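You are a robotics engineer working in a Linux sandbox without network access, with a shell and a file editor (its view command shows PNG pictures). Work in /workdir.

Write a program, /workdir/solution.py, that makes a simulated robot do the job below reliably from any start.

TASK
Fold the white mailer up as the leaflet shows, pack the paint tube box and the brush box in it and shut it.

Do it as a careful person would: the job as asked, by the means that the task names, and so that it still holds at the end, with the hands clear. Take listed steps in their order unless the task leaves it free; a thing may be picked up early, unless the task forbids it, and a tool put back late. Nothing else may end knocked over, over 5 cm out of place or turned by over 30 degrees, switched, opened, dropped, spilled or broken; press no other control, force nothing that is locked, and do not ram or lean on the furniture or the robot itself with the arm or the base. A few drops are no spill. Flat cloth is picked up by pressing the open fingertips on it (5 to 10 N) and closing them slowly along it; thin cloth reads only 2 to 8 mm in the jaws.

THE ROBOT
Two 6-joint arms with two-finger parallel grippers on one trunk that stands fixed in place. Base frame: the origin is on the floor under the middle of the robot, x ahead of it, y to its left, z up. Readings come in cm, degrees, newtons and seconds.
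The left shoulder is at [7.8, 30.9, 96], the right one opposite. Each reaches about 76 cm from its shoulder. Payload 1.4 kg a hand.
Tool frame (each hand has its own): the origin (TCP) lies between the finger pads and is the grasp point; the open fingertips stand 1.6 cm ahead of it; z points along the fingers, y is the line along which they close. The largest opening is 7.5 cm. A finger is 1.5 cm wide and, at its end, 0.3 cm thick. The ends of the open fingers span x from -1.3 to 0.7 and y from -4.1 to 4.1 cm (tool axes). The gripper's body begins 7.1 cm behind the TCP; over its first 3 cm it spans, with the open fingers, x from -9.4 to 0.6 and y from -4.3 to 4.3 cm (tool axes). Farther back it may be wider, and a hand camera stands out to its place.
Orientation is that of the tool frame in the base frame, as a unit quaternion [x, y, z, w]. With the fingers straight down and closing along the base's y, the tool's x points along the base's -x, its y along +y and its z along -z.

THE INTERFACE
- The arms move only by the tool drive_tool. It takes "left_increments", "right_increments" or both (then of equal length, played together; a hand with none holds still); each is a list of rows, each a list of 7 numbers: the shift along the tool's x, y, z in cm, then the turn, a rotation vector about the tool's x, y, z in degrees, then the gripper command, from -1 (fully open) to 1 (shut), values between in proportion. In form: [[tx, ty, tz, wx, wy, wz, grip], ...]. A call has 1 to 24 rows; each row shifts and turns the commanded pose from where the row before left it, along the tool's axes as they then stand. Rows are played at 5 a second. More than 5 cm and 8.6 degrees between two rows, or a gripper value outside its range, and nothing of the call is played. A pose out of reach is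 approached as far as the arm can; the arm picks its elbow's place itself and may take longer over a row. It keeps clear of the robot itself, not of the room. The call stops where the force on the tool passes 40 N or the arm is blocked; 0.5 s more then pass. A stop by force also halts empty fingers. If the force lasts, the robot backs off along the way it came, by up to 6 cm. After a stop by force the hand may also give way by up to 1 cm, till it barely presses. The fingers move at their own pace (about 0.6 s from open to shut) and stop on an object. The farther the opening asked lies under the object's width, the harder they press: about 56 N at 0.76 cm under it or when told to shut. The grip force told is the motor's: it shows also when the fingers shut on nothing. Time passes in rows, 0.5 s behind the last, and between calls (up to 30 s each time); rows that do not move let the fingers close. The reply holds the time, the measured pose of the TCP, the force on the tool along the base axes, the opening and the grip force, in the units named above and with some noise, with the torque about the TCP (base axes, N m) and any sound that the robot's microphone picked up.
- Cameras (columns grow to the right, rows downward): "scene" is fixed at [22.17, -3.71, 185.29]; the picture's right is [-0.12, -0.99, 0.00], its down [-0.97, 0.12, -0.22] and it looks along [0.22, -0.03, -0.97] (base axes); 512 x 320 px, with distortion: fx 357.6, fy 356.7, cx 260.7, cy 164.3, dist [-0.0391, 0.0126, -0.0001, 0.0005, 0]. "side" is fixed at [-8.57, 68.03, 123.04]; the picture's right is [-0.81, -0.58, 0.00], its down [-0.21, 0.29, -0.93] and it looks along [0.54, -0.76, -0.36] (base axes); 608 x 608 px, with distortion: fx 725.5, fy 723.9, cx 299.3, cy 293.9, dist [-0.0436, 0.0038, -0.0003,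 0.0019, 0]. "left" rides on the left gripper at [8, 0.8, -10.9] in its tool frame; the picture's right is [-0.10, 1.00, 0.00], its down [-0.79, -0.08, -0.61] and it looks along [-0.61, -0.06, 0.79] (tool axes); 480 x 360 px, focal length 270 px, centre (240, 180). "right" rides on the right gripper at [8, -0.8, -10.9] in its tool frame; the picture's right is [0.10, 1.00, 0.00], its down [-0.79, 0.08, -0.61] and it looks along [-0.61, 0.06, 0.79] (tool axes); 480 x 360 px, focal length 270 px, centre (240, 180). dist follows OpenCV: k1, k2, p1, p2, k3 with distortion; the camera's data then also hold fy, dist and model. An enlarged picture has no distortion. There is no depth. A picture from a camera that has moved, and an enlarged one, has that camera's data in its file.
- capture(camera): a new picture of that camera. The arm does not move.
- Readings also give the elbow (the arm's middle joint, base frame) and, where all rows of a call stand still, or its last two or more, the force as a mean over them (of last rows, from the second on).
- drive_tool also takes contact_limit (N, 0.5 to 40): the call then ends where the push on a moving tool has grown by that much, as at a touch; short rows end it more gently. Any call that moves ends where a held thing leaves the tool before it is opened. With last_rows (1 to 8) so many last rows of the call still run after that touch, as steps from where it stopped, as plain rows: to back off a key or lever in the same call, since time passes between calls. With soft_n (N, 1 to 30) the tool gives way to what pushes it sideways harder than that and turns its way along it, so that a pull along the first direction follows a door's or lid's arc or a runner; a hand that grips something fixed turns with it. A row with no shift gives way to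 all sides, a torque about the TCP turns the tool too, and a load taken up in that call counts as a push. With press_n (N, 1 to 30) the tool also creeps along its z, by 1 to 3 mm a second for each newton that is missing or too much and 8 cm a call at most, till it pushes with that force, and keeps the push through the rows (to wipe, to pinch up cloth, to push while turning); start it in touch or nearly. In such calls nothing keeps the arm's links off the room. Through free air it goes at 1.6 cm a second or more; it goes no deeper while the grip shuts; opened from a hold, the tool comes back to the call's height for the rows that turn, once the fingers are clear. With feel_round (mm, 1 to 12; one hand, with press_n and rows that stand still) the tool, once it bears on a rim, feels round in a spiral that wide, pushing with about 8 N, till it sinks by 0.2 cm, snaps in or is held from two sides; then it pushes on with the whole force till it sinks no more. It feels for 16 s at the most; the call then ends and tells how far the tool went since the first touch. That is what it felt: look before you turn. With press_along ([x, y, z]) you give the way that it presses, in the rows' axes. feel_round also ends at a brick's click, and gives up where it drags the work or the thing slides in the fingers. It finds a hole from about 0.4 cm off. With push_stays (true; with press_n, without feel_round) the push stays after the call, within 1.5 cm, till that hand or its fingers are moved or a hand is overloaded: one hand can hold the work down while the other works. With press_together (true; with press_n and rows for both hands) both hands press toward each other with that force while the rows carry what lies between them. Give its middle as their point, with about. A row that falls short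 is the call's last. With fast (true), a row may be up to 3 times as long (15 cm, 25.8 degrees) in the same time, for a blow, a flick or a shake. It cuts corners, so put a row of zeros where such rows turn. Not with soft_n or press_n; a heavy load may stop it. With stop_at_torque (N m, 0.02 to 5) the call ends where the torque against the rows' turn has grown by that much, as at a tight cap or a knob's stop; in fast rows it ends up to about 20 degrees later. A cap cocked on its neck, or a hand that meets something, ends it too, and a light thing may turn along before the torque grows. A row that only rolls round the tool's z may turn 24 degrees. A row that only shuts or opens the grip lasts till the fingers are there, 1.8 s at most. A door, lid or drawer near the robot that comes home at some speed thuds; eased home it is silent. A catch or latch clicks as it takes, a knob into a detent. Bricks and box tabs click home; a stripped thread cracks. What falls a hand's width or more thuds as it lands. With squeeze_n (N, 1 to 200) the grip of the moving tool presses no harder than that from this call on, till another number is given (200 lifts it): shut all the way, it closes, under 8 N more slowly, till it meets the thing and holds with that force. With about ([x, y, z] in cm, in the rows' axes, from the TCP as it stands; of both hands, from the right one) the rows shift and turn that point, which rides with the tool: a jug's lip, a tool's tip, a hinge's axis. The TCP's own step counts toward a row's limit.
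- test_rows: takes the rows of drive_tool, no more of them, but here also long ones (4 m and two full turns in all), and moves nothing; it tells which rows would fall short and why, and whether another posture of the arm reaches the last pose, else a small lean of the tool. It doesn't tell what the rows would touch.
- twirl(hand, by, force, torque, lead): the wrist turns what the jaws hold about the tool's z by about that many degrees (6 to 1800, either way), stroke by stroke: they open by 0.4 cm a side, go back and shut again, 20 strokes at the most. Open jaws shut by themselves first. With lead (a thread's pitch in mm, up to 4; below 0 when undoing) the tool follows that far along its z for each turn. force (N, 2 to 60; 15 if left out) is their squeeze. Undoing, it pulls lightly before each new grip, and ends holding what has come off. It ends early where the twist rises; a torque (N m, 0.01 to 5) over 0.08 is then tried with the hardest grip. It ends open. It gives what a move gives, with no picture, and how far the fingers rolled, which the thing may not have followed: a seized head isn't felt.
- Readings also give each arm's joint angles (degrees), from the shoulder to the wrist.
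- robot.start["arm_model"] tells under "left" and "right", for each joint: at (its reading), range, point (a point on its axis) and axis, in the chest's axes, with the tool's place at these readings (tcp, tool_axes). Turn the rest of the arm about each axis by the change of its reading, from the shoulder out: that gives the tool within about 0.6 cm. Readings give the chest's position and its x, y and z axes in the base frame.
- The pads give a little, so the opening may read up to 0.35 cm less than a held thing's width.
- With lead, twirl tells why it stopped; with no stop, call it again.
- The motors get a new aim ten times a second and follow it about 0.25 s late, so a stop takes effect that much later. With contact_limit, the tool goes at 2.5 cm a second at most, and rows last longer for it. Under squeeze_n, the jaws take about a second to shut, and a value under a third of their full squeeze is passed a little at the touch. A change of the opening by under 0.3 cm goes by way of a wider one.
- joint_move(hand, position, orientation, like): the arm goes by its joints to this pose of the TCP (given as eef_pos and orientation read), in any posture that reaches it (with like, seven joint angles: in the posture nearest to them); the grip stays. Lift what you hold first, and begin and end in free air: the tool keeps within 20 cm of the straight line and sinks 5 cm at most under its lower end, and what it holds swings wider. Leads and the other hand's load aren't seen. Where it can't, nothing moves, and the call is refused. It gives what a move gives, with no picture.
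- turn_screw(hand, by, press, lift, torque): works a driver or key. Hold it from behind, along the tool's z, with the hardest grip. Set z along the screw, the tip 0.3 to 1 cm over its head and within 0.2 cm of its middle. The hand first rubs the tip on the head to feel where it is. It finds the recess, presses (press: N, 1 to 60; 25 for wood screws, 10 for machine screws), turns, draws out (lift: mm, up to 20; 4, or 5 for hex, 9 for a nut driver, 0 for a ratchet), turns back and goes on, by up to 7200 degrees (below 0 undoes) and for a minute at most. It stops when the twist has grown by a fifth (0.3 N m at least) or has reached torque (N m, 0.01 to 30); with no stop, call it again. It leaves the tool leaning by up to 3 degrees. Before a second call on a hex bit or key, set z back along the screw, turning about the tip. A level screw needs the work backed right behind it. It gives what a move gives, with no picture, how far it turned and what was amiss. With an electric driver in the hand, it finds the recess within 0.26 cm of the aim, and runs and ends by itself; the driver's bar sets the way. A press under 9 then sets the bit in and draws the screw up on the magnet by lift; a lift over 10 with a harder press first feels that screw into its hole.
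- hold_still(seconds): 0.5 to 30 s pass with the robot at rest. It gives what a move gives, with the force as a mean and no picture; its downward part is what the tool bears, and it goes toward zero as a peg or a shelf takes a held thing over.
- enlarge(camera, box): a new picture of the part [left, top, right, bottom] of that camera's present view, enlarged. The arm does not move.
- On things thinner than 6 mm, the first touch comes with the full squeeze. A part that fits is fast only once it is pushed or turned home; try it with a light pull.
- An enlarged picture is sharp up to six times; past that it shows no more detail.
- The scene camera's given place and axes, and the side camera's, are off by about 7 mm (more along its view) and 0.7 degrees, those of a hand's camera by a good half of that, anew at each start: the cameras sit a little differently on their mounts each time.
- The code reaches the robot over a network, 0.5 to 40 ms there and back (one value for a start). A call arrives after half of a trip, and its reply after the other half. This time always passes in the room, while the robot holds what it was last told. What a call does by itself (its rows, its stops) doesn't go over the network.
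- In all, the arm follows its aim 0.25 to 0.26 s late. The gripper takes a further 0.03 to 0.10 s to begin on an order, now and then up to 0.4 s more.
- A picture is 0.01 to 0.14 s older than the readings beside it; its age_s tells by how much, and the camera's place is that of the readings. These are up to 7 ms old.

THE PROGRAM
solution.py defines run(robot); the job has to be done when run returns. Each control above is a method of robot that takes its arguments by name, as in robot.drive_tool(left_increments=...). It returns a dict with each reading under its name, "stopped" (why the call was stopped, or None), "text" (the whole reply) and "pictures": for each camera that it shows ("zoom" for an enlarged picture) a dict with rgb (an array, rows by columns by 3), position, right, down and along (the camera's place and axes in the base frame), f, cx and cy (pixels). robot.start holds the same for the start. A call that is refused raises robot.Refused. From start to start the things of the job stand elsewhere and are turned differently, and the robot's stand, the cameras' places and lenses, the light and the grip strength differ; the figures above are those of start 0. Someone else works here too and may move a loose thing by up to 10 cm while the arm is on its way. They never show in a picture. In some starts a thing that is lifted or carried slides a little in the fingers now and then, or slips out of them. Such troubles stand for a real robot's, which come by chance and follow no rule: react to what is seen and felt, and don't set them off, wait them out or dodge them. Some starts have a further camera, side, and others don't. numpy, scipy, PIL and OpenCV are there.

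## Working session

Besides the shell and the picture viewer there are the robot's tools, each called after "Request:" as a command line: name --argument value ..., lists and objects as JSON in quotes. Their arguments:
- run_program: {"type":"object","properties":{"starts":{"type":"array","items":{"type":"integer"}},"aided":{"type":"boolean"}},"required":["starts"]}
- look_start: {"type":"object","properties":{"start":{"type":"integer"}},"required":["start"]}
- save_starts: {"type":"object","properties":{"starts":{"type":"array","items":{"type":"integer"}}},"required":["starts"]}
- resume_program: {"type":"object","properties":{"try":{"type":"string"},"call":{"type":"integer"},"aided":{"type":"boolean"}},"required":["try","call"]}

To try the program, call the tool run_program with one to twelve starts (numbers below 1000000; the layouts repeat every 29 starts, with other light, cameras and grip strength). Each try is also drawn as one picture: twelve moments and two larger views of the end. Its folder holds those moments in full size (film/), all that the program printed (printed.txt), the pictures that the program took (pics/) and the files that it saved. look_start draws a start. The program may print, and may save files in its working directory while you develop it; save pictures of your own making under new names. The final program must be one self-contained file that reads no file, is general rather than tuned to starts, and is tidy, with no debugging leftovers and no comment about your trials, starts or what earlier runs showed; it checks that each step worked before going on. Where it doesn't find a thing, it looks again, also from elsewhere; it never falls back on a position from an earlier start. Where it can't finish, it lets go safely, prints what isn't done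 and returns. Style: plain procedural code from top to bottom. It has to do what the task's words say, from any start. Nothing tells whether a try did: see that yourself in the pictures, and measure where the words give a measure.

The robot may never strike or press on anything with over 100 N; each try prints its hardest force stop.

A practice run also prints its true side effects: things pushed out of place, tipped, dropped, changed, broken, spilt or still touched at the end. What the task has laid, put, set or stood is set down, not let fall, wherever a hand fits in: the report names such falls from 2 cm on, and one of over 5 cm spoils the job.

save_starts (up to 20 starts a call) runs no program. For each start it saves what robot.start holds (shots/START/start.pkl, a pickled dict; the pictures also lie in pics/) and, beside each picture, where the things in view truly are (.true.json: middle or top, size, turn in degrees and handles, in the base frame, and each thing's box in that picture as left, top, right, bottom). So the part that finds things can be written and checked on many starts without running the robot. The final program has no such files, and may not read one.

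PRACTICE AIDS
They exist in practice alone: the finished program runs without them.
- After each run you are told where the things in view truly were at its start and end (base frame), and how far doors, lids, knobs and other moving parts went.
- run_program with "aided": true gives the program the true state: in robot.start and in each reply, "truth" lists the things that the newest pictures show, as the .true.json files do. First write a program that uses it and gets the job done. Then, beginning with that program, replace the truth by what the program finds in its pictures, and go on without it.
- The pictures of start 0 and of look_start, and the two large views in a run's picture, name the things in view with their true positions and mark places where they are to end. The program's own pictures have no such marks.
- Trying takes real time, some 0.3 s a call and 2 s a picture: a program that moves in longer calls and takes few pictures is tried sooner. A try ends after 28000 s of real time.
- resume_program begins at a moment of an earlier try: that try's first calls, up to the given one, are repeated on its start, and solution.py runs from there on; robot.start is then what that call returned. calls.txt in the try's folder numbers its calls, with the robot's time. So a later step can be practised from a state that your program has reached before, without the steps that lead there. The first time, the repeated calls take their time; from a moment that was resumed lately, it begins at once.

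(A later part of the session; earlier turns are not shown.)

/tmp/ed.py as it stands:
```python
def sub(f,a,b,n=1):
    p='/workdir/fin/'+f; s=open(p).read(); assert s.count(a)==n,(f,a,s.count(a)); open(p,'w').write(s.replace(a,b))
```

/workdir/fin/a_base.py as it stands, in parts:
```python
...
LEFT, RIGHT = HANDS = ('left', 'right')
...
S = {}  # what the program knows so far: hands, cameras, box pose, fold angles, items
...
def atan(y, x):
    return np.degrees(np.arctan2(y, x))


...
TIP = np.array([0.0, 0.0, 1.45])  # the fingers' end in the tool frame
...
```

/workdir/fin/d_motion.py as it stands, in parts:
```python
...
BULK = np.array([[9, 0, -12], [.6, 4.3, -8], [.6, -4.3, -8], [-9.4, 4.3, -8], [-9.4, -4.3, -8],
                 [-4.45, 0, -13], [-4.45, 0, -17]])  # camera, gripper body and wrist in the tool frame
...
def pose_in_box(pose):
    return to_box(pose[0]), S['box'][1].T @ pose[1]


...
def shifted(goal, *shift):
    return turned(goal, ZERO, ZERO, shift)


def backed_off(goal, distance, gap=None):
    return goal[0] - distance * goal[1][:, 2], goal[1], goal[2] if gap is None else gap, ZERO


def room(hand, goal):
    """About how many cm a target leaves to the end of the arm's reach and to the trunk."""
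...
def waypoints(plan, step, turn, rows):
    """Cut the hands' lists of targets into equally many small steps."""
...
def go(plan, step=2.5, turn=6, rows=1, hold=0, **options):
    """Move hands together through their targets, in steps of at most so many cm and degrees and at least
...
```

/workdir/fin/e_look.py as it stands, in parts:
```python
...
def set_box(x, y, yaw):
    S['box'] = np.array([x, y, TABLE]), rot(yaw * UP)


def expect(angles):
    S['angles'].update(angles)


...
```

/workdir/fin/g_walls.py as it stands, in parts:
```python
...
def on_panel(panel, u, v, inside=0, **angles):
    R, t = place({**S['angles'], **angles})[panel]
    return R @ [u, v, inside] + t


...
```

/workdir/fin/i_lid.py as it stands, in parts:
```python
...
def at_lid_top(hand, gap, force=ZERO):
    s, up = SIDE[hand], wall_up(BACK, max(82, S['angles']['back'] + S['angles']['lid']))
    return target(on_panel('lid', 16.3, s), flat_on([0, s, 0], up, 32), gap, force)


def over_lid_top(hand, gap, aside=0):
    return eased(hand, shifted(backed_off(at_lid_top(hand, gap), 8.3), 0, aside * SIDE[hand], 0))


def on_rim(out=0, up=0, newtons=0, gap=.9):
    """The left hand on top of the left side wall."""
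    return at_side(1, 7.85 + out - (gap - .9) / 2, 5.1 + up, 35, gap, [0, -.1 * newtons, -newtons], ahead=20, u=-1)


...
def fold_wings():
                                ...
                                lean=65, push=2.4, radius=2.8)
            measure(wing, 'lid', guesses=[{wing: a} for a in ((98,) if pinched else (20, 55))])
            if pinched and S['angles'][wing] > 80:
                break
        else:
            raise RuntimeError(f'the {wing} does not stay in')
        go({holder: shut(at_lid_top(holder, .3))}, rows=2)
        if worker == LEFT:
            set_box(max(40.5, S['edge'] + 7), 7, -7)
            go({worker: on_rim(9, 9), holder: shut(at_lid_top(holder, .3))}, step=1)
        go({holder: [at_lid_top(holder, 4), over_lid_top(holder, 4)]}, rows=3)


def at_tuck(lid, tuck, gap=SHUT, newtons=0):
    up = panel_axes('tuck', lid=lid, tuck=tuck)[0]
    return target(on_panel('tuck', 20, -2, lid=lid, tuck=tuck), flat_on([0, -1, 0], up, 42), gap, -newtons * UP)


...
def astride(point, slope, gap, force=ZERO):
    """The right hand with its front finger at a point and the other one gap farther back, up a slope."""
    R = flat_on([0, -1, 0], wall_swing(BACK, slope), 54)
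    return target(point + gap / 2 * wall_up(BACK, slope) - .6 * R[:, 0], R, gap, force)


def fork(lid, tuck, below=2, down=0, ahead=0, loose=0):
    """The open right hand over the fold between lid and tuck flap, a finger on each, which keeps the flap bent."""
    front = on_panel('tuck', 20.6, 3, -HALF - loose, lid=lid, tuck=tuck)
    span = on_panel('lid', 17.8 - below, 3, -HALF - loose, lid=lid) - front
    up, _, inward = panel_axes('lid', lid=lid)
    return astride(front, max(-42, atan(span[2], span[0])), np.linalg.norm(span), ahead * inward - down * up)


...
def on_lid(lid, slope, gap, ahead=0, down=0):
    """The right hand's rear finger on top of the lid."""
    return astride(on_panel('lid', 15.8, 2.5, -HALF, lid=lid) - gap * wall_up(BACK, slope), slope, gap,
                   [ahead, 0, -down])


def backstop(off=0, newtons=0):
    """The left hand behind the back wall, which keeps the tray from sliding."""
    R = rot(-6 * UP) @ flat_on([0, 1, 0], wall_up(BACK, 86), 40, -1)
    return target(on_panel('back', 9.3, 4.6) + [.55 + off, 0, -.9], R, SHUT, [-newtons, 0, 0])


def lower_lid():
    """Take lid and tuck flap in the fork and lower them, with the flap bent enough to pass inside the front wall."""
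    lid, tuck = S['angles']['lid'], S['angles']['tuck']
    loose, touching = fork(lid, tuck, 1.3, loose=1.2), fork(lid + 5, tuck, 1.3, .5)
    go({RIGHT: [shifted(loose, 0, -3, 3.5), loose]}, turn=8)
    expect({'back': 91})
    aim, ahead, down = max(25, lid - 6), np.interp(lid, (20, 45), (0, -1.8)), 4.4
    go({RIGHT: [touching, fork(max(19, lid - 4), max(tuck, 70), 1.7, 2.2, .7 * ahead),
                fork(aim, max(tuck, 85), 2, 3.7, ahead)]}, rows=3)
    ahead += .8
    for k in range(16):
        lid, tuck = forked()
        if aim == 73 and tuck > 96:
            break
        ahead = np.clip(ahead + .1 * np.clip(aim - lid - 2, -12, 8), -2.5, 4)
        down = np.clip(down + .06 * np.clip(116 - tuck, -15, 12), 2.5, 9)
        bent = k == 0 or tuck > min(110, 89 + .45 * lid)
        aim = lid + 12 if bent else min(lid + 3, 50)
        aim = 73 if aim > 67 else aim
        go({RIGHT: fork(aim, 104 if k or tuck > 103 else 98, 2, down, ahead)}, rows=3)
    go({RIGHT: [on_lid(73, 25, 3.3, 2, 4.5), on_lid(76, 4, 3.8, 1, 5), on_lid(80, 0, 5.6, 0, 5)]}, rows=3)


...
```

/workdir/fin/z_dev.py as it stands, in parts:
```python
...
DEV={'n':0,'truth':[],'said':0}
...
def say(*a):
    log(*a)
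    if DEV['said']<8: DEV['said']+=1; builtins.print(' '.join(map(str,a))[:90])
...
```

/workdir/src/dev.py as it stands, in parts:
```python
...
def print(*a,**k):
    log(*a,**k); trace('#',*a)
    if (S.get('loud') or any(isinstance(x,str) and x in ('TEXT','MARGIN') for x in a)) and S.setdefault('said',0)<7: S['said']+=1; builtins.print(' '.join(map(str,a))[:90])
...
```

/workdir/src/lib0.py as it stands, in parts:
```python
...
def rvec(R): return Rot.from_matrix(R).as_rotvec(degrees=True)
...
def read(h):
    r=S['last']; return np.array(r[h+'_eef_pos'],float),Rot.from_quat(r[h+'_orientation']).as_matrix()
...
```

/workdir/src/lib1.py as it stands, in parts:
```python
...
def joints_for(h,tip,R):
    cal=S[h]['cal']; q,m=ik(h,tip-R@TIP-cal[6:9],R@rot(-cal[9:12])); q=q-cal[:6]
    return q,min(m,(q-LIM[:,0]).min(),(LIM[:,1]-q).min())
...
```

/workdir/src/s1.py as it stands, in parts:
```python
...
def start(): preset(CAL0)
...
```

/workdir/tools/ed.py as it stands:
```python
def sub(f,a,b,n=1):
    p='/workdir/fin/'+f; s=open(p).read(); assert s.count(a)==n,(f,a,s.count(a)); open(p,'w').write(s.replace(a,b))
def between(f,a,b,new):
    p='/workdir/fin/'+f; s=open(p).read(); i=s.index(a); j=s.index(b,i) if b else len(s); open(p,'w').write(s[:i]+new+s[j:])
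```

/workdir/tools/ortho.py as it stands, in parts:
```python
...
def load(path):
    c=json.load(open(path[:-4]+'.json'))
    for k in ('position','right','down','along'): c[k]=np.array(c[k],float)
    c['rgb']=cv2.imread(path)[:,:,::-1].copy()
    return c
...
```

```bash
cd /workdir; cat fin/a_base.py | sed -n 1,145p; grep -n "def flat_on" -A12 fin/*.py; grep -n "def wall_up" -A12 fin/*.py;  grep -n "def on_panel" -A16 fin/*.py
```

```text
"""Fold the white mailer, pack the paint tube box and the brush box in it and shut it.

Lengths are in cm, angles in degrees, forces in N. The box frame lies on the table under the
middle of the mailer's floor: u points to the lid, v to the left, w up.
"""
import re
from itertools import product

import cv2
import numpy as np
from scipy.optimize import least_squares
from scipy.spatial.transform import Rotation

LEFT, RIGHT = HANDS = ('left', 'right')
SIDE = {LEFT: 1, RIGHT: -1}
TABLE = 74.0
ZERO = np.zeros(3)
UP = np.array([0.0, 0.0, 1.0])
S = {}  # what the program knows so far: hands, cameras, box pose, fold angles, items


# ---------------------------------------------------------------- vectors and frames

def unit(v):
    v = np.asarray(v, float)
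    return v / np.linalg.norm(v)


def sin(a):
    return np.sin(np.radians(a))


def cos(a):
    return np.cos(np.radians(a))


def atan(y, x):
    return np.degrees(np.arctan2(y, x))


def rot(v):
    """Rotation matrix of a rotation vector."""
    return cv2.Rodrigues(np.radians(np.asarray(v, float)))[0]


def rvec(R):
    return Rotation.from_matrix(R).as_rotvec(degrees=True)


def frame(z, x=None, y=None):
    """Axes with the given z, and x or y as near as possible to the given one."""
    z = unit(z)
    x = unit(np.cross(np.cross(z, x) if y is None else y, z))
    return np.stack([x, np.cross(z, x), z], 1)


def pointing(azimuth, tilt, x_azimuth):
    """Tool axes: fingers down, the tool's x toward x_azimuth, then tips tilted toward azimuth."""
    down = frame(-UP, x=[cos(x_azimuth), sin(x_azimuth), 0])
    return rot(np.array([sin(azimuth), -cos(azimuth), 0]) * tilt) @ down


# ---------------------------------------------------------------- the arms

TIP = np.array([0.0, 0.0, 1.45])  # the fingers' end in the tool frame
JOINT_RANGE = np.array([[-148, 173], [-88, 118], [2, 175], [-88, 88], [2, 178], [-118, 118]], float)
UPPER_ARM, FOREARM, WRIST, ELBOW_KINK = 26.4, 25.22, 7.4, 13.77


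def shoulder(hand):
    return np.array([6, 30 * SIDE[hand], 96.0])


def links(hand, q):
    """Shoulder, elbow and the two wrist points, and the pose of the TCP, at joint angles q."""
    s = SIDE[hand]
    out = np.array([cos(q[0]), -s * sin(q[0]), 0])
    across = np.cross(UP, out)
    slopes = np.array([90, q[1], q[1] + q[2] - ELBOW_KINK, q[1] + q[2] + q[3]])
    ways = np.outer(sin(slopes), out) + np.outer(cos(slopes), UP)
    points = shoulder(hand) + np.cumsum(ways * [[2], [UPPER_ARM], [FOREARM], [WRIST]], 0)
    z = cos(s * (q[4] - 90)) * ways[3] + sin(s * (q[4] - 90)) * across
    x = rot(-s * q[5] * z) @ np.cross(across, ways[3])
    return points, points[3] + 4.45 * x + 16.62 * z, np.stack([x, np.cross(z, x), z], 1)


def forward(hand, q):
    return links(hand, q)[1:]


def inverse(hand, p, R):
    """Joint angles for a pose of the TCP, and how far they lie inside the arm's reach."""
    s, z = SIDE[hand], R[:, 2]
    wrist = p - 4.45 * R[:, 0] - 16.62 * z - shoulder(hand)
    out = unit([wrist[0], wrist[1], 0])
    across = np.cross(UP, out)
    slope = atan(z @ out, z[2]) % 360
    way = sin(slope) * out + cos(slope) * UP
    far, high = (wrist - WRIST * way) @ out - 2, (wrist - WRIST * way)[2]
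    span = np.hypot(far, high)
    bend = (span ** 2 - UPPER_ARM ** 2 - FOREARM ** 2) / (2 * UPPER_ARM * FOREARM)
    bend = np.degrees(np.arccos(np.clip(bend, -1, 1)))
    lift = atan(far, high) - atan(FOREARM * sin(bend), UPPER_ARM + FOREARM * cos(bend))
    x = np.cross(across, way)
    q = np.array([-s * atan(out[1], out[0]), lift, bend + ELBOW_KINK, slope - lift - bend - ELBOW_KINK,
                  90 + s * np.degrees(np.arcsin(z @ across)), -s * atan(R[:, 0] @ np.cross(z, x), R[:, 0] @ x)])
    return q, min(joint_margin(q), (UPPER_ARM + FOREARM - span) * 10)


def joint_margin(q):
    return min((q - JOINT_RANGE[:, 0]).min(), (JOINT_RANGE[:, 1] - q).min())


def reading(hand):
    """The pose of the TCP as the motors tell it."""
    last = S['last']
    return np.array(last[hand + '_eef_pos'], float), Rotation.from_quat(last[hand + '_orientation']).as_matrix()


def joints(hand):
    return inverse(hand, *reading(hand))[0]


def jaws(hand):
    return S['last'][hand + '_finger_gap']


def true_pose(hand, q, errors=None):
    """Where the fingers' end truly is, given the arm's errors (joints, base shift, tool turn)."""
    errors = S[hand]['errors'] if errors is None else errors
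    p, R = forward(hand, q + errors[:6])
    R = R @ rot(errors[9:])
    return p + errors[6:9] + R @ TIP, R


def joints_for(hand, tip, R):
    errors = S[hand]['errors']
    q, margin = inverse(hand, tip - R @ TIP - errors[6:9], R @ rot(-errors[9:]))
    return q - errors[:6], min(margin, joint_margin(q - errors[:6]))


def now(hand):
    return true_pose(hand, joints(hand))


fin/g_walls.py:47:def flat_on(outward, up, lean, flip=1):
fin/g_walls.py-48-    """Tool axes with the fingers in a panel's plane, coming from above and leant from outward."""
fin/g_walls.py-49-    outward, up = np.array(outward, float), np.array(up, float)
fin/g_walls.py-50-    return frame(-sin(lean) * outward - cos(lean) * up, x=flip * (cos(lean) * outward - sin(lean) * up))
fin/g_walls.py-51-
fin/g_walls.py-52-
fin/g_walls.py-53-def held(rise=0, force=ZERO):
fin/g_walls.py-54-    """The holding hand's target where it took hold of the mailer."""
fin/g_walls.py-55-    return shifted(target(*S['grip'], SHUT, force), 0, 0, rise)
fin/g_walls.py-56-
fin/g_walls.py-57-
fin/g_walls.py-58-# ---------------------------------------------------------------- back wall and lid
fin/g_walls.py-59-
fin/g_walls.py:21:def wall_up(wall, angle):
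fin/g_walls.py-22-    return np.array([wall * cos(angle), 0, sin(angle)])
fin/g_walls.py-23-
fin/g_walls.py-24-
fin/g_walls.py-25-def wall_swing(wall, angle):
fin/g_walls.py-26-    return np.array([-wall * sin(angle), 0, cos(angle)])
fin/g_walls.py-27-
fin/g_walls.py-28-
fin/g_walls.py-29-def on_wall(wall, height, angle, v, outside=0):
fin/g_walls.py-30-    return [wall * 4.4, v, HALF] + height * wall_up(wall, angle) - outside * wall_swing(wall, angle)
fin/g_walls.py-31-
fin/g_walls.py-32-
fin/g_walls.py-33-def on_panel(panel, u, v, inside=0, **angles):
fin/g_walls.py:33:def on_panel(panel, u, v, inside=0, **angles):
fin/g_walls.py-34-    R, t = place({**S['angles'], **angles})[panel]
fin/g_walls.py-35-    return R @ [u, v, inside] + t
fin/g_walls.py-36-
fin/g_walls.py-37-
fin/g_walls.py-38-def panel_axes(panel, **angles):
fin/g_walls.py-39-    return place({**S['angles'], **angles})[panel][0].T
fin/g_walls.py-40-
fin/g_walls.py-41-
fin/g_walls.py-42-def flank(s, lean, ahead):
fin/g_walls.py-43-    """Tool axes that close across the box, with the fingers leant inward from side s, and ahead."""
fin/g_walls.py-44-    return pointing(-90 * s, lean, 180) @ rot([0, -ahead, 0])
fin/g_walls.py-45-
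fin/g_walls.py-46-
fin/g_walls.py-47-def flat_on(outward, up, lean, flip=1):
fin/g_walls.py-48-    """Tool axes with the fingers in a panel's plane, coming from above and leant from outward."""
fin/g_walls.py-49-    outward, up = np.array(outward, float), np.array(up, float)
```

```bash
cd /workdir; ls runs/078_start118/ | head -80 | tr '\n' ' '; ls runs/078_start118/pics | wc -l; ls runs/078_start118/pics | tail -20 | tr '\n' ' '; sed -n '300,312p' runs/078_start118/calls.txt | cut -c1-200; for s in 124:333 122:320 128:306 130:312 131:310 127:342; do grep -E "^ *(${s#*:}|$((${s#*:}-1)))\b" runs/078_start${s%:*}/calls.txt | cut -c1-100; done
```

```text
calls.txt d011_calib.pkl d011_item.pkl d013_item.pkl d022_item.pkl d024_item.pkl d033_item.pkl d037_scoop13.pkl d048_scoop33.pkl d055_raise_back_off_table13.pkl d063_take_lid10.pkl d070_take_lid28.pkl d086_retake_lid11.pkl d096_take_front16.pkl d107_crease_front19.pkl d119_fold_ear11.pkl d130_fold_ear11.pkl d137_fold_side16.pkl d152_change_hands8.pkl d157_change_hands16.pkl d168_fold_ear11.pkl d181_fold_ear11.pkl d188_fold_side16.pkl d207_free_tray11.pkl d209_item.pkl d216_pack5.pkl d224_set_in_tray9.pkl d226_item.pkl d233_pack5.pkl d241_set_in_tray9.pkl d245_fold_wings8.pkl d251_fold_wings18.pkl d267_fold_wings22.pkl d273_fold_wings8.pkl d279_fold_wings18.pkl d290_fold_wings22.pkl d297_fold_tuck3.pkl d307_fold_tuck17.pkl d324_shut_lid16.pkl d334_shut_lid24.pkl d352_shut_lid16.pkl d362_shut_lid24.pkl d380_shut_lid16.pkl d390_shut_lid24.pkl d408_shut_lid16.pkl d418_shut_lid24.pkl d436_shut_lid16.pkl d446_shut_lid24.pkl film film.png log.txt pics printed.txt solution.py trace.txt 268
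452_right.json 452_right.png 461_zoom.json 461_zoom.png 462_left.json 462_left.png 463_right.json 463_right.png 480_zoom.json 480_zoom.png 481_left.json 481_left.png 482_right.json 482_right.png 491_zoom.json 491_zoom.png 492_left.json 492_left.png 493_right.json 493_right.png 300 448.6 s drive_tool
301 450.7 s drive_tool
302 454.7 s drive_tool
303 457.0 s drive_tool
304 459.4 s drive_tool
305 459.4 s enlarge
306 459.4 s capture
307 459.5 s capture
308 463.6 s drive_tool
309 466.4 s drive_tool
310 467.6 s drive_tool
311 468.7 s drive_tool
312 469.9 s drive_tool
332 481.5 s capture
333 485.6 s drive_tool
319 459.8 s capture
320 464.0 s drive_tool
305 454.6 s capture
306 458.7 s drive_tool
311 452.3 s capture
312 456.6 s drive_tool
309 449.4 s capture
310 453.3 s drive_tool
341 519.7 s capture
342 523.8 s drive_tool
```

```bash
cd /workdir; export OMP_NUM_THREADS=1; cat > /tmp/p1.py <<'E'
import pickle,sys,glob,numpy as np
src=''.join(open(f).read() for f in sorted(glob.glob('fin/[a-i]_*.py')))
exec(src)
np.set_printoptions(precision=1,suppress=True,linewidth=200)
for run_,ang in (('078_start118',dict(lid=2,back=85)),('078_start130',dict(lid=4,back=90))):
    d=pickle.load(open(glob.glob('runs/%s/d*fold_tuck17.pkl'%run_)[0],'rb'))
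    S.clear();S.update(d['S']);S['angles'].update(ang)
    lid,tuck=S['angles']['lid'],S['angles']['tuck']
    loose=fork(lid,tuck,1.3,loose=1.2)
    ways=waypoints({RIGHT:[shifted(loose,0,-3,3.5),loose]},2.5,8,1)[RIGHT]
    print(run_,'fold',on_panel('lid',17.8,0),'tip',on_panel('tuck',22.05,0))
    for tip,R,gap,f in ways:
        q,m=joints_for(RIGHT,tip,R); t,Q=pose_in_box((tip,R))
        print(t,q,'%.0f'%m,t+Q[:,1]*gap/2+.7*Q[:,0],t-Q[:,1]*gap/2+.7*Q[:,0],t+Q@(BULK[0]-TIP))
E
python3 /tmp/p1.py
```

```text
078_start118 fold [ 5.3  0.  13.5] tip [ 1.9  0.  16.1]
[-1.9 -8.3 19.5] [ 51.5  -1.4 144.4 -31.9  98.8 -53.7] 30 [-2.9 -8.8 17.2] [-0.1 -8.9 21.2] [ -5.1 -24.1  21.5]
[-1.3 -7.7 19.4] [ 48.7  -0.9 138.5 -22.8  93.2 -49. ] 36 [-2.6 -8.1 17.3] [ 0.8 -8.2 20.9] [ -4.2 -23.5  21.6]
[-0.6 -7.  19.3] [ 45.9   0.8 132.3 -14.7  87.3 -44.9] 42 [-2.2 -7.4 17.4] [ 1.5 -7.6 20.5] [ -3.2 -22.8  21.6]
[-0.  -6.3 19.3] [ 43.1   3.5 125.9  -7.4  81.3 -41.2] 48 [-1.9 -6.7 17.5] [ 2.3 -6.9 20.2] [ -2.3 -22.2  21.5]
[ 0.6 -5.7 19.2] [ 40.5   7.  119.2  -0.5  75.3 -37.9] 55 [-1.5 -6.  17.7] [ 3.  -6.3 19.8] [ -1.3 -21.6  21.5]
[ 1.2 -5.  19.1] [ 38.   11.1 112.1   6.   69.3 -35. ] 62 [-1.  -5.4 17.9] [ 3.7 -5.6 19.4] [ -0.4 -21.   21.3]
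[ 1.8 -4.3 19. ] [ 35.8  15.7 104.7  12.5  63.5 -32.4] 62 [-0.6 -4.7 18.1] [ 4.3 -4.9 19. ] [  0.6 -20.3  21.2]
[ 2.4 -3.7 19. ] [ 33.7  20.9  96.9  18.9  57.8 -30.1] 56 [-0.1 -4.  18.3] [ 4.9 -4.2 18.5] [  1.5 -19.7  21. ]
[ 3.  -3.  18.9] [ 31.9  26.6  88.5  25.5  52.3 -27.9] 50 [ 0.5 -3.3 18.6] [ 5.4 -3.6 18.2] [  2.4 -19.1  20.7]
[ 3.6 -2.3 18.8] [ 30.3  32.8  79.4  32.5  46.9 -26.1] 45 [ 1.1 -2.7 18.8] [ 5.9 -2.9 17.8] [  3.3 -18.4  20.4]
[ 4.2 -1.7 18.7] [ 28.9  39.8  69.2  39.9  41.6 -24.4] 40 [ 1.7 -2.  19.1] [ 6.3 -2.2 17.4] [  4.1 -17.8  20.1]
[ 4.8 -1.  18.7] [ 27.7  47.6  57.2  48.4  36.5 -22.9] 34 [ 2.4 -1.4 19.3] [ 6.8 -1.5 17.1] [  5.  -17.1  19.8]
[ 5.4 -0.3 18.6] [ 26.7  57.6  41.3  59.1  31.5 -21.8] 16 [ 3.1 -0.7 19.5] [ 7.2 -0.8 16.7] [  5.7 -16.5  19.4]
[ 6.1  0.4 18.5] [ 26.   73.5  13.1  76.3  26.5 -21. ] -6 [ 3.8 -0.1 19.7] [ 7.5 -0.1 16.4] [  6.5 -15.8  19. ]
[ 6.1  1.9 16.8] [ 27.3  75.6  13.1  71.7  26.9 -18.1] -6 [ 3.8  1.4 18. ] [ 7.5  1.4 14.7] [  6.5 -14.3  17.2]
[ 6.1  3.4 15. ] [ 28.6  77.7  13.1  67.2  27.2 -15.5] -8 [ 3.8  2.9 16.2] [ 7.5  2.9 12.9] [  6.5 -12.8  15.5]
078_start130 fold [ 3.8  0.  13.5] tip [ 0.2  0.  15.7]
[-1.6 -8.3 19.6] [ 51.8  -1.7 143.4 -25.1  97.  -60. ] 31 [-2.7 -8.8 17.3] [ 0.2 -8.8 21.3] [ -4.8 -24.   21.7]
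[-1.1 -7.6 19.5] [ 49.   -0.8 137.4 -16.   91.  -55. ] 37 [-2.5 -8.  17.4] [ 0.9 -8.1 20.9] [ -3.9 -23.4  21.7]
[-0.6 -6.9 19.4] [ 46.2   1.2 131.1  -8.1  84.7 -50.6] 43 [-2.3 -7.3 17.5] [ 1.6 -7.4 20.5] [ -3.1 -22.7  21.7]
[-0.1 -6.1 19.3] [ 43.4   4.2 124.6  -1.   78.3 -46.8] 50 [-2.1 -6.5 17.6] [ 2.2 -6.7 20. ] [ -2.2 -22.   21.6]
[ 0.3 -5.4 19.2] [ 40.7   7.9 117.9   5.7  72.  -43.3] 56 [-1.8 -5.8 17.8] [ 2.8 -6.  19.6] [ -1.4 -21.3  21.5]
[ 0.8 -4.7 19.1] [ 38.2  12.3 110.8  12.   65.7 -40.2] 63 [-1.5 -5.  18. ] [ 3.3 -5.3 19.1] [ -0.5 -20.7  21.3]
[ 1.3 -4.  19. ] [ 36.   17.2 103.5  18.1  59.5 -37.4] 58 [-1.1 -4.3 18.2] [ 3.8 -4.6 18.7] [  0.3 -20.   21. ]
[ 1.8 -3.3 18.9] [ 34.   22.6  95.9  24.2  53.5 -34.8] 51 [-0.7 -3.6 18.4] [ 4.2 -3.8 18.2] [  1.1 -19.3  20.8]
[ 2.3 -2.5 18.8] [ 32.2  28.5  87.8  30.4  47.6 -32.5] 46 [-0.2 -2.9 18.7] [ 4.6 -3.1 17.8] [  1.9 -18.6  20.4]
[ 2.8 -1.8 18.7] [ 30.7  34.8  79.1  36.8  41.9 -30.3] 40 [ 0.3 -2.2 18.9] [ 4.9 -2.3 17.4] [  2.7 -17.9  20.1]
[ 3.3 -1.1 18.5] [ 29.4  41.7  69.6  43.6  36.3 -28.3] 34 [ 0.8 -1.5 19.1] [ 5.2 -1.6 17. ] [  3.4 -17.2  19.7]
[ 3.8 -0.4 18.4] [ 28.3  49.3  58.8  51.1  30.9 -26.4] 29 [ 1.4 -0.8 19.4] [ 5.5 -0.8 16.6] [  4.1 -16.5  19.3]
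[ 4.3  0.4 18.3] [ 27.5  58.3  45.4  60.   25.5 -24.7] 20 [ 2.  -0.1 19.6] [ 5.7 -0.1 16.3] [  4.7 -15.8  18.8]
[ 4.3  1.9 16.6] [ 28.9  60.6  45.1  55.4  25.9 -21.9] 20 [ 2.   1.4 17.8] [ 5.7  1.4 14.5] [  4.7 -14.3  17.1]
[ 4.3  3.4 14.8] [ 30.2  63.5  43.8  51.4  26.4 -19.2] 19 [ 2.   2.9 16.1] [ 5.7  2.9 12.8] [  4.7 -12.8  15.3]
```

```bash
cd /workdir; export OMP_NUM_THREADS=1; cat > /tmp/p2.py <<'E'
import pickle,sys,glob,numpy as np
src=''.join(open(f).read() for f in sorted(glob.glob('fin/[a-i]_*.py')))
exec(src)
np.set_printoptions(precision=1,suppress=True,linewidth=200)
for f in sorted(glob.glob('runs/07[58]_*/d*fold_tuck17.pkl')):
    d=pickle.load(open(f,'rb')); S.clear();S.update(d['S'])
    print(f[5:18],S['box'][0][:2],'%.0f'%rvec(S['box'][1])[2],'edge %.1f'%S['edge'],'home',S['home'][:2])
for h in HANDS: S[h]['errors']=np.zeros(12)
def poses():
    S['angles'].update(back=86,lid=0,tuck=0)
    P={'carry':(RIGHT,at_lid_top(RIGHT,0)),'overtop':(RIGHT,over_lid_top(RIGHT,4)),'rim99':(LEFT,on_rim(9,9)),'rim':(LEFT,on_rim()),'tuck0':(RIGHT,backed_off(at_tuck(3,0,5),5)),'tuck1':(RIGHT,at_tuck(0,0)),
       'bent':(RIGHT,at_tuck(-33,112)),'t28':(RIGHT,at_tuck(28,52)),'off':(RIGHT,backed_off(at_tuck(11,54),6)),'off2':(RIGHT,shifted(backed_off(at_tuck(11,54),6),0,-3,3))}
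    S['angles'].update(back=82,lid=0,tuck=55)
    l=fork(0,55,1.3,loose=1.2); P['loose82']=(RIGHT,l); P['above']=(RIGHT,shifted(l,0,-3,3.5))
    S['angles'].update(back=91)
    P.update(f73=(RIGHT,fork(73,104)),l73=(RIGHT,on_lid(73,25,3.3)),sq=(RIGHT,on_lid(91,24,2.8)),bs=(LEFT,backstop(2)),bs2=(LEFT,shifted(backstop(2),-1.5,10,3)))
    return P
print(list(poses()))
for x in (37.5,39,40.5):
  for y in (3,5,7):
    for yaw in (-14,-7,0):
        set_box(x,y,yaw); r=np.array([room(*p) for p in poses().values()]); print(x,y,yaw,'%.1f'%r.min(),r)
E
python3 /tmp/p2.py
```

```text
078_start118/ [40.7  6.7] -7 edge 31.2 home [48.4  5.9]
078_start122/ [40.9  6.5] -7 edge 27.8 home [45.8 -4.1]
078_start123/ [40.9  7.1] -4 edge 16.8 home [27.6  5. ]
078_start124/ [40.3  6.7] -7 edge 21.8 home [32.9 -2.9]
078_start127/ [39.8  6.6] -7 edge 26.8 home [40.2 12.3]
078_start128/ [40.1  6.8] -7 edge 23.8 home [38.5 12.7]
078_start129/ [40.1  6.8] -7 edge 26.8 home [43.4 -5.5]
078_start130/ [39.9  6.8] -7 edge 18.0 home [28.5  6.8]
078_start131/ [40.3  6.8] -7 edge 32.2 home [48.4  5.4]
078_start133/ [40.1  6.9] -7 edge 27.8 home [39.3 12.4]
078_start134/ [40.2  6.4] -7 edge 22.8 home [34.5 13.4]
078_start135/ [40.3  6.8] -7 edge 32.0 home [40.3  0.7]
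['carry', 'overtop', 'rim99', 'rim', 'tuck0', 'tuck1', 'bent', 't28', 'off', 'off2', 'loose82', 'above', 'f73', 'l73', 'sq', 'bs', 'bs2']
37.5 3 -14 1.8 [17.2 12.7 14.8 12.4 18.1 19.1  3.6  1.8  4.7  6.   8.8  8.5  5.3  9.4  9.5 10.1  4.9]
37.5 3 -7 1.3 [15.4 10.7 11.8 10.4 15.9 17.5  3.3  1.3  5.6  5.2  6.4  5.9  6.1 10.3 10.4 10.   8.8]
37.5 3 0 -5.8 [13.4  8.4  9.1  8.7 13.4 14.9  3.3  0.2  5.5  5.  -4.7 -5.8  7.1 11.4 11.5  7.4 12.4]
37.5 5 -14 1.8 [17.  12.7 14.8 12.4 18.4 19.5  4.6  1.8  4.7  7.   9.1  8.7  5.3  9.4  9.5  9.6  4.2]
37.5 5 -7 2.5 [15.2 10.7 11.8 10.4 16.3 17.6  4.2  2.5  5.6  6.3  5.1  5.2  6.1 10.3 10.4 11.1  8. ]
37.5 5 0 -6.9 [13.1  8.3  9.1  8.7 13.7 15.   4.1  1.3  6.6  5.9 -6.1 -6.9  7.1 11.4 11.5  8.6 11.4]
37.5 7 -14 1.8 [16.7 12.7 14.8 12.4 18.6 19.9  5.6  1.8  4.7  7.   9.4  9.   5.3  9.4  9.5  9.   3.4]
37.5 7 -7 2.7 [14.9 10.6 11.8 10.4 16.5 17.7  5.1  2.7  5.6  7.5  3.5  4.1  6.1 10.3 10.4 12.2  7.1]
37.5 7 0 -8.2 [12.7  8.1  9.1  8.7 13.9 15.1  5.   2.4  6.8  7.  -7.8 -8.2  7.1 11.4 11.5  9.8 10.5]
39 3 -14 3.1 [16.5 12.  16.2 13.8 17.6 18.9  4.1  3.1  5.7  6.5  8.7  8.4  6.8 10.9 11.   8.7  3.5]
39 3 -7 1.0 [14.6  9.9 13.3 11.9 15.3 16.7  3.9  1.7  6.7  5.8  1.4  1.   7.6 11.8 11.9 10.1  7.8]
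39 3 0 -10.8 [ 12.4   7.4  10.5  10.2  12.6  14.    3.9   0.7   6.2   5.7  -9.7 -10.8   7.7  12.9  13.    7.5  11.6]
39 5 -14 2.8 [16.2 12.  15.6 13.8 17.9 19.2  5.1  3.3  5.7  7.7  9.   8.7  6.8 10.9 11.   8.2  2.8]
39 5 -7 0.2 [14.3  9.8 13.3 11.9 15.6 16.8  4.7  2.8  6.7  6.9  0.2  0.3  7.6 11.8 11.9 11.2  7. ]
39 5 0 -11.8 [ 12.1   7.2  10.5  10.2  12.9  14.1   4.7   1.7   7.3   6.6 -11.1 -11.8   8.5  12.9  13.    8.7  10.7]
39 7 -14 2.0 [15.9 11.9 14.6 13.8 18.  19.2  6.   3.3  5.7  7.7  9.3  8.9  6.8 10.9 11.   7.7  2. ]
39 7 -7 -1.3 [13.9  9.6 13.3 11.9 15.8 16.8  5.6  3.9  6.7  8.  -1.3 -0.8  7.6 11.8 11.9 11.3  6.1]
39 7 0 -13.1 [ 11.6   6.9  10.5  10.2  13.1  14.1   5.5   2.8   8.    7.7 -12.7 -13.1   8.6  12.9  13.    9.9   9.7]
40.5 3 -14 1.8 [15.6 11.3 16.1 15.3 17.  18.3  4.7  3.4  6.7  7.1  7.7  8.3  8.3 12.4 12.5  7.   1.8]
40.5 3 -7 -4.0 [13.6  9.  14.7 13.4 14.6 15.8  4.5  2.1  7.3  6.5 -3.6 -4.   8.5 13.3 13.4 10.3  6.7]
40.5 3 0 -15.7 [ 11.3   6.2  11.9  11.6  11.8  13.    4.6   1.2   7.    6.4 -14.7 -15.7   8.3  14.4  14.4   7.7  10.8]
40.5 5 -14 1.0 [15.4 11.2 15.2 15.3 17.3 18.4  5.6  4.5  6.7  8.2  6.5  7.6  8.3 12.4 12.5  6.6  1. ]
40.5 5 -7 -4.7 [13.3  8.8 14.7 13.4 14.9 15.9  5.3  3.1  7.8  7.5 -4.7 -4.7  9.1 13.3 13.4 10.8  5.9]
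40.5 5 0 -16.8 [ 10.9   5.9  11.9  11.6  12.   13.    5.3   2.2   8.1   7.4 -16.  -16.8   9.1  14.4  14.5   8.8   9.8]
40.5 7 -14 0.1 [15.  11.1 14.2 15.3 17.4 18.4  6.5  4.8  6.7  8.5  4.9  6.6  8.3 12.4 12.5  6.1  0.1]
40.5 7 -7 -6.2 [12.8  8.6 14.7 13.4 15.  15.9  6.2  4.2  7.8  8.7 -6.2 -5.7  9.1 13.3 13.4 10.1  5. ]
40.5 7 0 -18.0 [  9.    5.4  11.9  11.6  12.2  12.9   6.1   3.2   9.2   8.4 -17.6 -18.    9.9  14.4  14.5   9.9   8.9]
```

```bash
cd /workdir; export OMP_NUM_THREADS=1; cat > /tmp/e1.py <<'E'
exec(open('/workdir/tools/ed.py').read())
sub('i_lid.py',"set_box(max(40.5, S['edge'] + 7), 7, -7)","set_box(max(39.5, S['edge'] + 7), 6.5, -11)",1)
sub('i_lid.py',"""    return astride(front, max(-42, atan(span[2], span[0])), np.linalg.norm(span), ahead * inward - down * up)
""","""    goals = [astride(front, max(steepest, atan(span[2], span[0])), np.linalg.norm(span), ahead * inward - down * up)
             for steepest in range(-42, -23, 3)]
    return max(goals, key=lambda goal: min(room(RIGHT, goal), 6))
""",1)
sub('i_lid.py',"""    loose, touching = fork(lid, tuck, 1.3, loose=1.2), fork(lid + 5, tuck, 1.3, .5)
""","""    loose, dip = fork(lid, tuck, 1.3, loose=1.2), np.interp(lid, (10, 30), (0, 12)) * np.interp(tuck, (62, 80), (1, 0))
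    touching = fork(lid + 5 + dip / 2, tuck, 1.3, .5)
""",1)
sub('i_lid.py',"""fork(max(19, lid - 4), max(tuck, 70), 1.7, 2.2, .7 * ahead),""","""fork(max(19, lid - 4 + dip), max(tuck, 70), 1.7, 2.2, .3 * ahead),""",1)
E
python3 /tmp/e1.py; sed -n '/^def lower_lid/,/^def square/p' fin/i_lid.py; cat tools/dry2.py | head -60; cat mk2.py
```

```text
def lower_lid():
    """Take lid and tuck flap in the fork and lower them, with the flap bent enough to pass inside the front wall."""
    lid, tuck = S['angles']['lid'], S['angles']['tuck']
    loose, dip = fork(lid, tuck, 1.3, loose=1.2), np.interp(lid, (10, 30), (0, 12)) * np.interp(tuck, (62, 80), (1, 0))
    touching = fork(lid + 5 + dip / 2, tuck, 1.3, .5)
    go({RIGHT: [shifted(loose, 0, -3, 3.5), loose]}, turn=8)
    expect({'back': 91})
    aim, ahead, down = max(25, lid - 6), np.interp(lid, (20, 45), (0, -1.8)), 4.4
    go({RIGHT: [touching, fork(max(19, lid - 4 + dip), max(tuck, 70), 1.7, 2.2, .3 * ahead),
                fork(aim, max(tuck, 85), 2, 3.7, ahead)]}, rows=3)
    ahead += .8
    for k in range(16):
        lid, tuck = forked()
        if aim == 73 and tuck > 96:
            break
        ahead = np.clip(ahead + .1 * np.clip(aim - lid - 2, -12, 8), -2.5, 4)
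        down = np.clip(down + .06 * np.clip(116 - tuck, -15, 12), 2.5, 9)
        bent = k == 0 or tuck > min(110, 89 + .45 * lid)
        aim = lid + 12 if bent else min(lid + 3, 50)
        aim = 73 if aim > 67 else aim
        go({RIGHT: fork(aim, 104 if k or tuck > 103 else 98, 2, down, ahead)}, rows=3)
    go({RIGHT: [on_lid(73, 25, 3.3, 2, 4.5), on_lid(76, 4, 3.8, 1, 5), on_lid(80, 0, 5.6, 0, 5)]}, rows=3)


def square_front():
# kinematic dry run of the fin code over blank poses: least room per stage
import sys,glob,numpy as np,pickle
from scipy.spatial.transform import Rotation as Rot
src=''.join(open(f).read() for f in sorted(glob.glob('/workdir/fin/[a-i]_*.py')))
def dry(x,y,yaw,lim=1.5):
    G={}; exec(src,G); S=G['S']; HANDS=G['HANDS']; G['STIFFNESS']=np.full(6,1e9); G['LAG_UP']=G['LAG_DOWN']=np.zeros(6); out={}; T=[0]
    class F:
        class Refused(Exception): pass
        P={h:[np.array([28,22.*s,98]),G['pointing'](0,0,180),7.5] for h,s in G['SIDE'].items()}
        def reply(s):
            r={'stopped':None,'text':'click' if sys._getframe(3).f_code.co_name=='press_rim' else '','clock':0} if hasattr(s,'on') else {}; s.on=1
            for h,(p,R,g) in s.P.items(): r.update({h+'_eef_pos':p,h+'_orientation':Rot.from_matrix(R).as_quat(),h+'_finger_gap':max(g,.9)})
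            return r
        def drive_tool(s,**kw):
            f=sys._getframe(2); w='%s:%d'%(f.f_code.co_name,f.f_lineno-f.f_code.co_firstlineno)
            for h in HANDS:
                for r in kw.get(h+'_increments',[]):
                    r=np.array(r); p,R,g=s.P[h]; s.P[h]=[p+R@r[:3],R@G['rot'](r[3:6]),(1-r[6])*3.75]; p,R,g=s.P[h]
                    v=G['room'](h,(p+R@G['TIP'],R)); q,m=G['inverse'](h,p,R)
                    if v<lim and v<out.get(f.f_code.co_name,(99,))[0]: out[f.f_code.co_name]=(round(v,1),w,h[0],'joint' if abs(m/3-v)<1e-6 else 'trunk',q.round().astype(int).tolist() if abs(m/3-v)<1e-6 else G['links'](h,q)[0][2].round(1).tolist())
            return s.reply()
        def hold_still(s,**k): return s.reply()
    R=F(); S.update(robot=R,last=R.reply(),angles={},items={},tints={},holder=None,carrier=None,upset=False)
    for h in HANDS: S[h]={'errors':np.zeros(12),'mount':np.zeros(3),'gap':7.5}; G['resync'](h)
    G['set_box'](x,y,yaw); S['home']=S['box'][0]; S['edge']=min(33.5,x-8)
    def measure(*free,guesses=({},),**k):
        S['angles'].update(guesses[0])
        if len(guesses)==8: S["angles"].update(guesses[[3,7,0,0][T[0]]]); S['angles']['lid']-=12*(T[0]==2); T[0]+=1
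        for f in free: S['angles'].setdefault(f,0)
        if S['holder']: G['retake']()
        return [None]*3
    G.update(measure=measure,capture=lambda c:None,seated=lambda v:v,in_tray=lambda *a:True,offset_in_hand=lambda *a:np.zeros(3),item_in=lambda v,h:S['items'].get(h,(S['spots'][h],0,True)),place_in_tray=lambda v,h:np.array([2.,1,1]),holds_item=lambda h:True)
    S['overview']=None
    for n,f in G['STEPS'][1:]: f()
    G['let_go']()
    print((x,y,yaw),'first holder',HANDS[S['side']>0][0],*['\n    '+' '.join(map(str,v)) for v in out.values()])
if __name__=='__main__':
    for a in sys.argv[1:]: dry(*map(float,a.split(',')))
# usage: mk2.py [final] [until=STEPNAME] [extra=FILE]
import sys,glob,py_compile
a=dict((x.split('=')+[1])[:2] for x in sys.argv[1:]); src=''.join(open(f).read() for f in sorted(glob.glob('/workdir/fin/[a-i]_*.py')))
if 'final' not in a: src+=open('/workdir/fin/z_dev.py').read()+f'UNTIL={a.get("until")!r}\n'+(open(a['extra']).read() if 'extra' in a else '')
open('/workdir/solution.py','w').write(src); py_compile.compile('/workdir/solution.py')
```

```bash
cd /workdir; export OMP_NUM_THREADS=1; python3 tools/dry2.py 49,8,-21 28,5,-18 41,-5,-1; cat > /tmp/x1.py <<'E'
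_ll=lower_lid
def lower_lid():
    if DEV.get('forced') or round(S['robot'].start['left_eef_pos'][0]*100)%2: return _ll()
    DEV['forced']=1; say('FORCED MISS')
    loose=fork(S['angles']['lid'],S['angles']['tuck'],1.3,loose=1.2)
    go({RIGHT: [shifted(loose, 0, -3, 3.5), loose]}, turn=8)
    expect({'back':91})
    go({RIGHT:[on_lid(10,-40,6), on_lid(30,-30,6), on_lid(55,-15,6,0,1), on_lid(80,-5,6,0,4)]},rows=3)
E
python3 mk2.py extra=/tmp/x1.py; awk 'length>120' fin/[a-i]*.py
```

```text
(49.0, 8.0, -21.0) first holder r 
    1.4 draw_back:3 r joint [30, 15, 67, 84, 75, -47]
(28.0, 5.0, -18.0) first holder l
(41.0, -5.0, -1.0) first holder r
```

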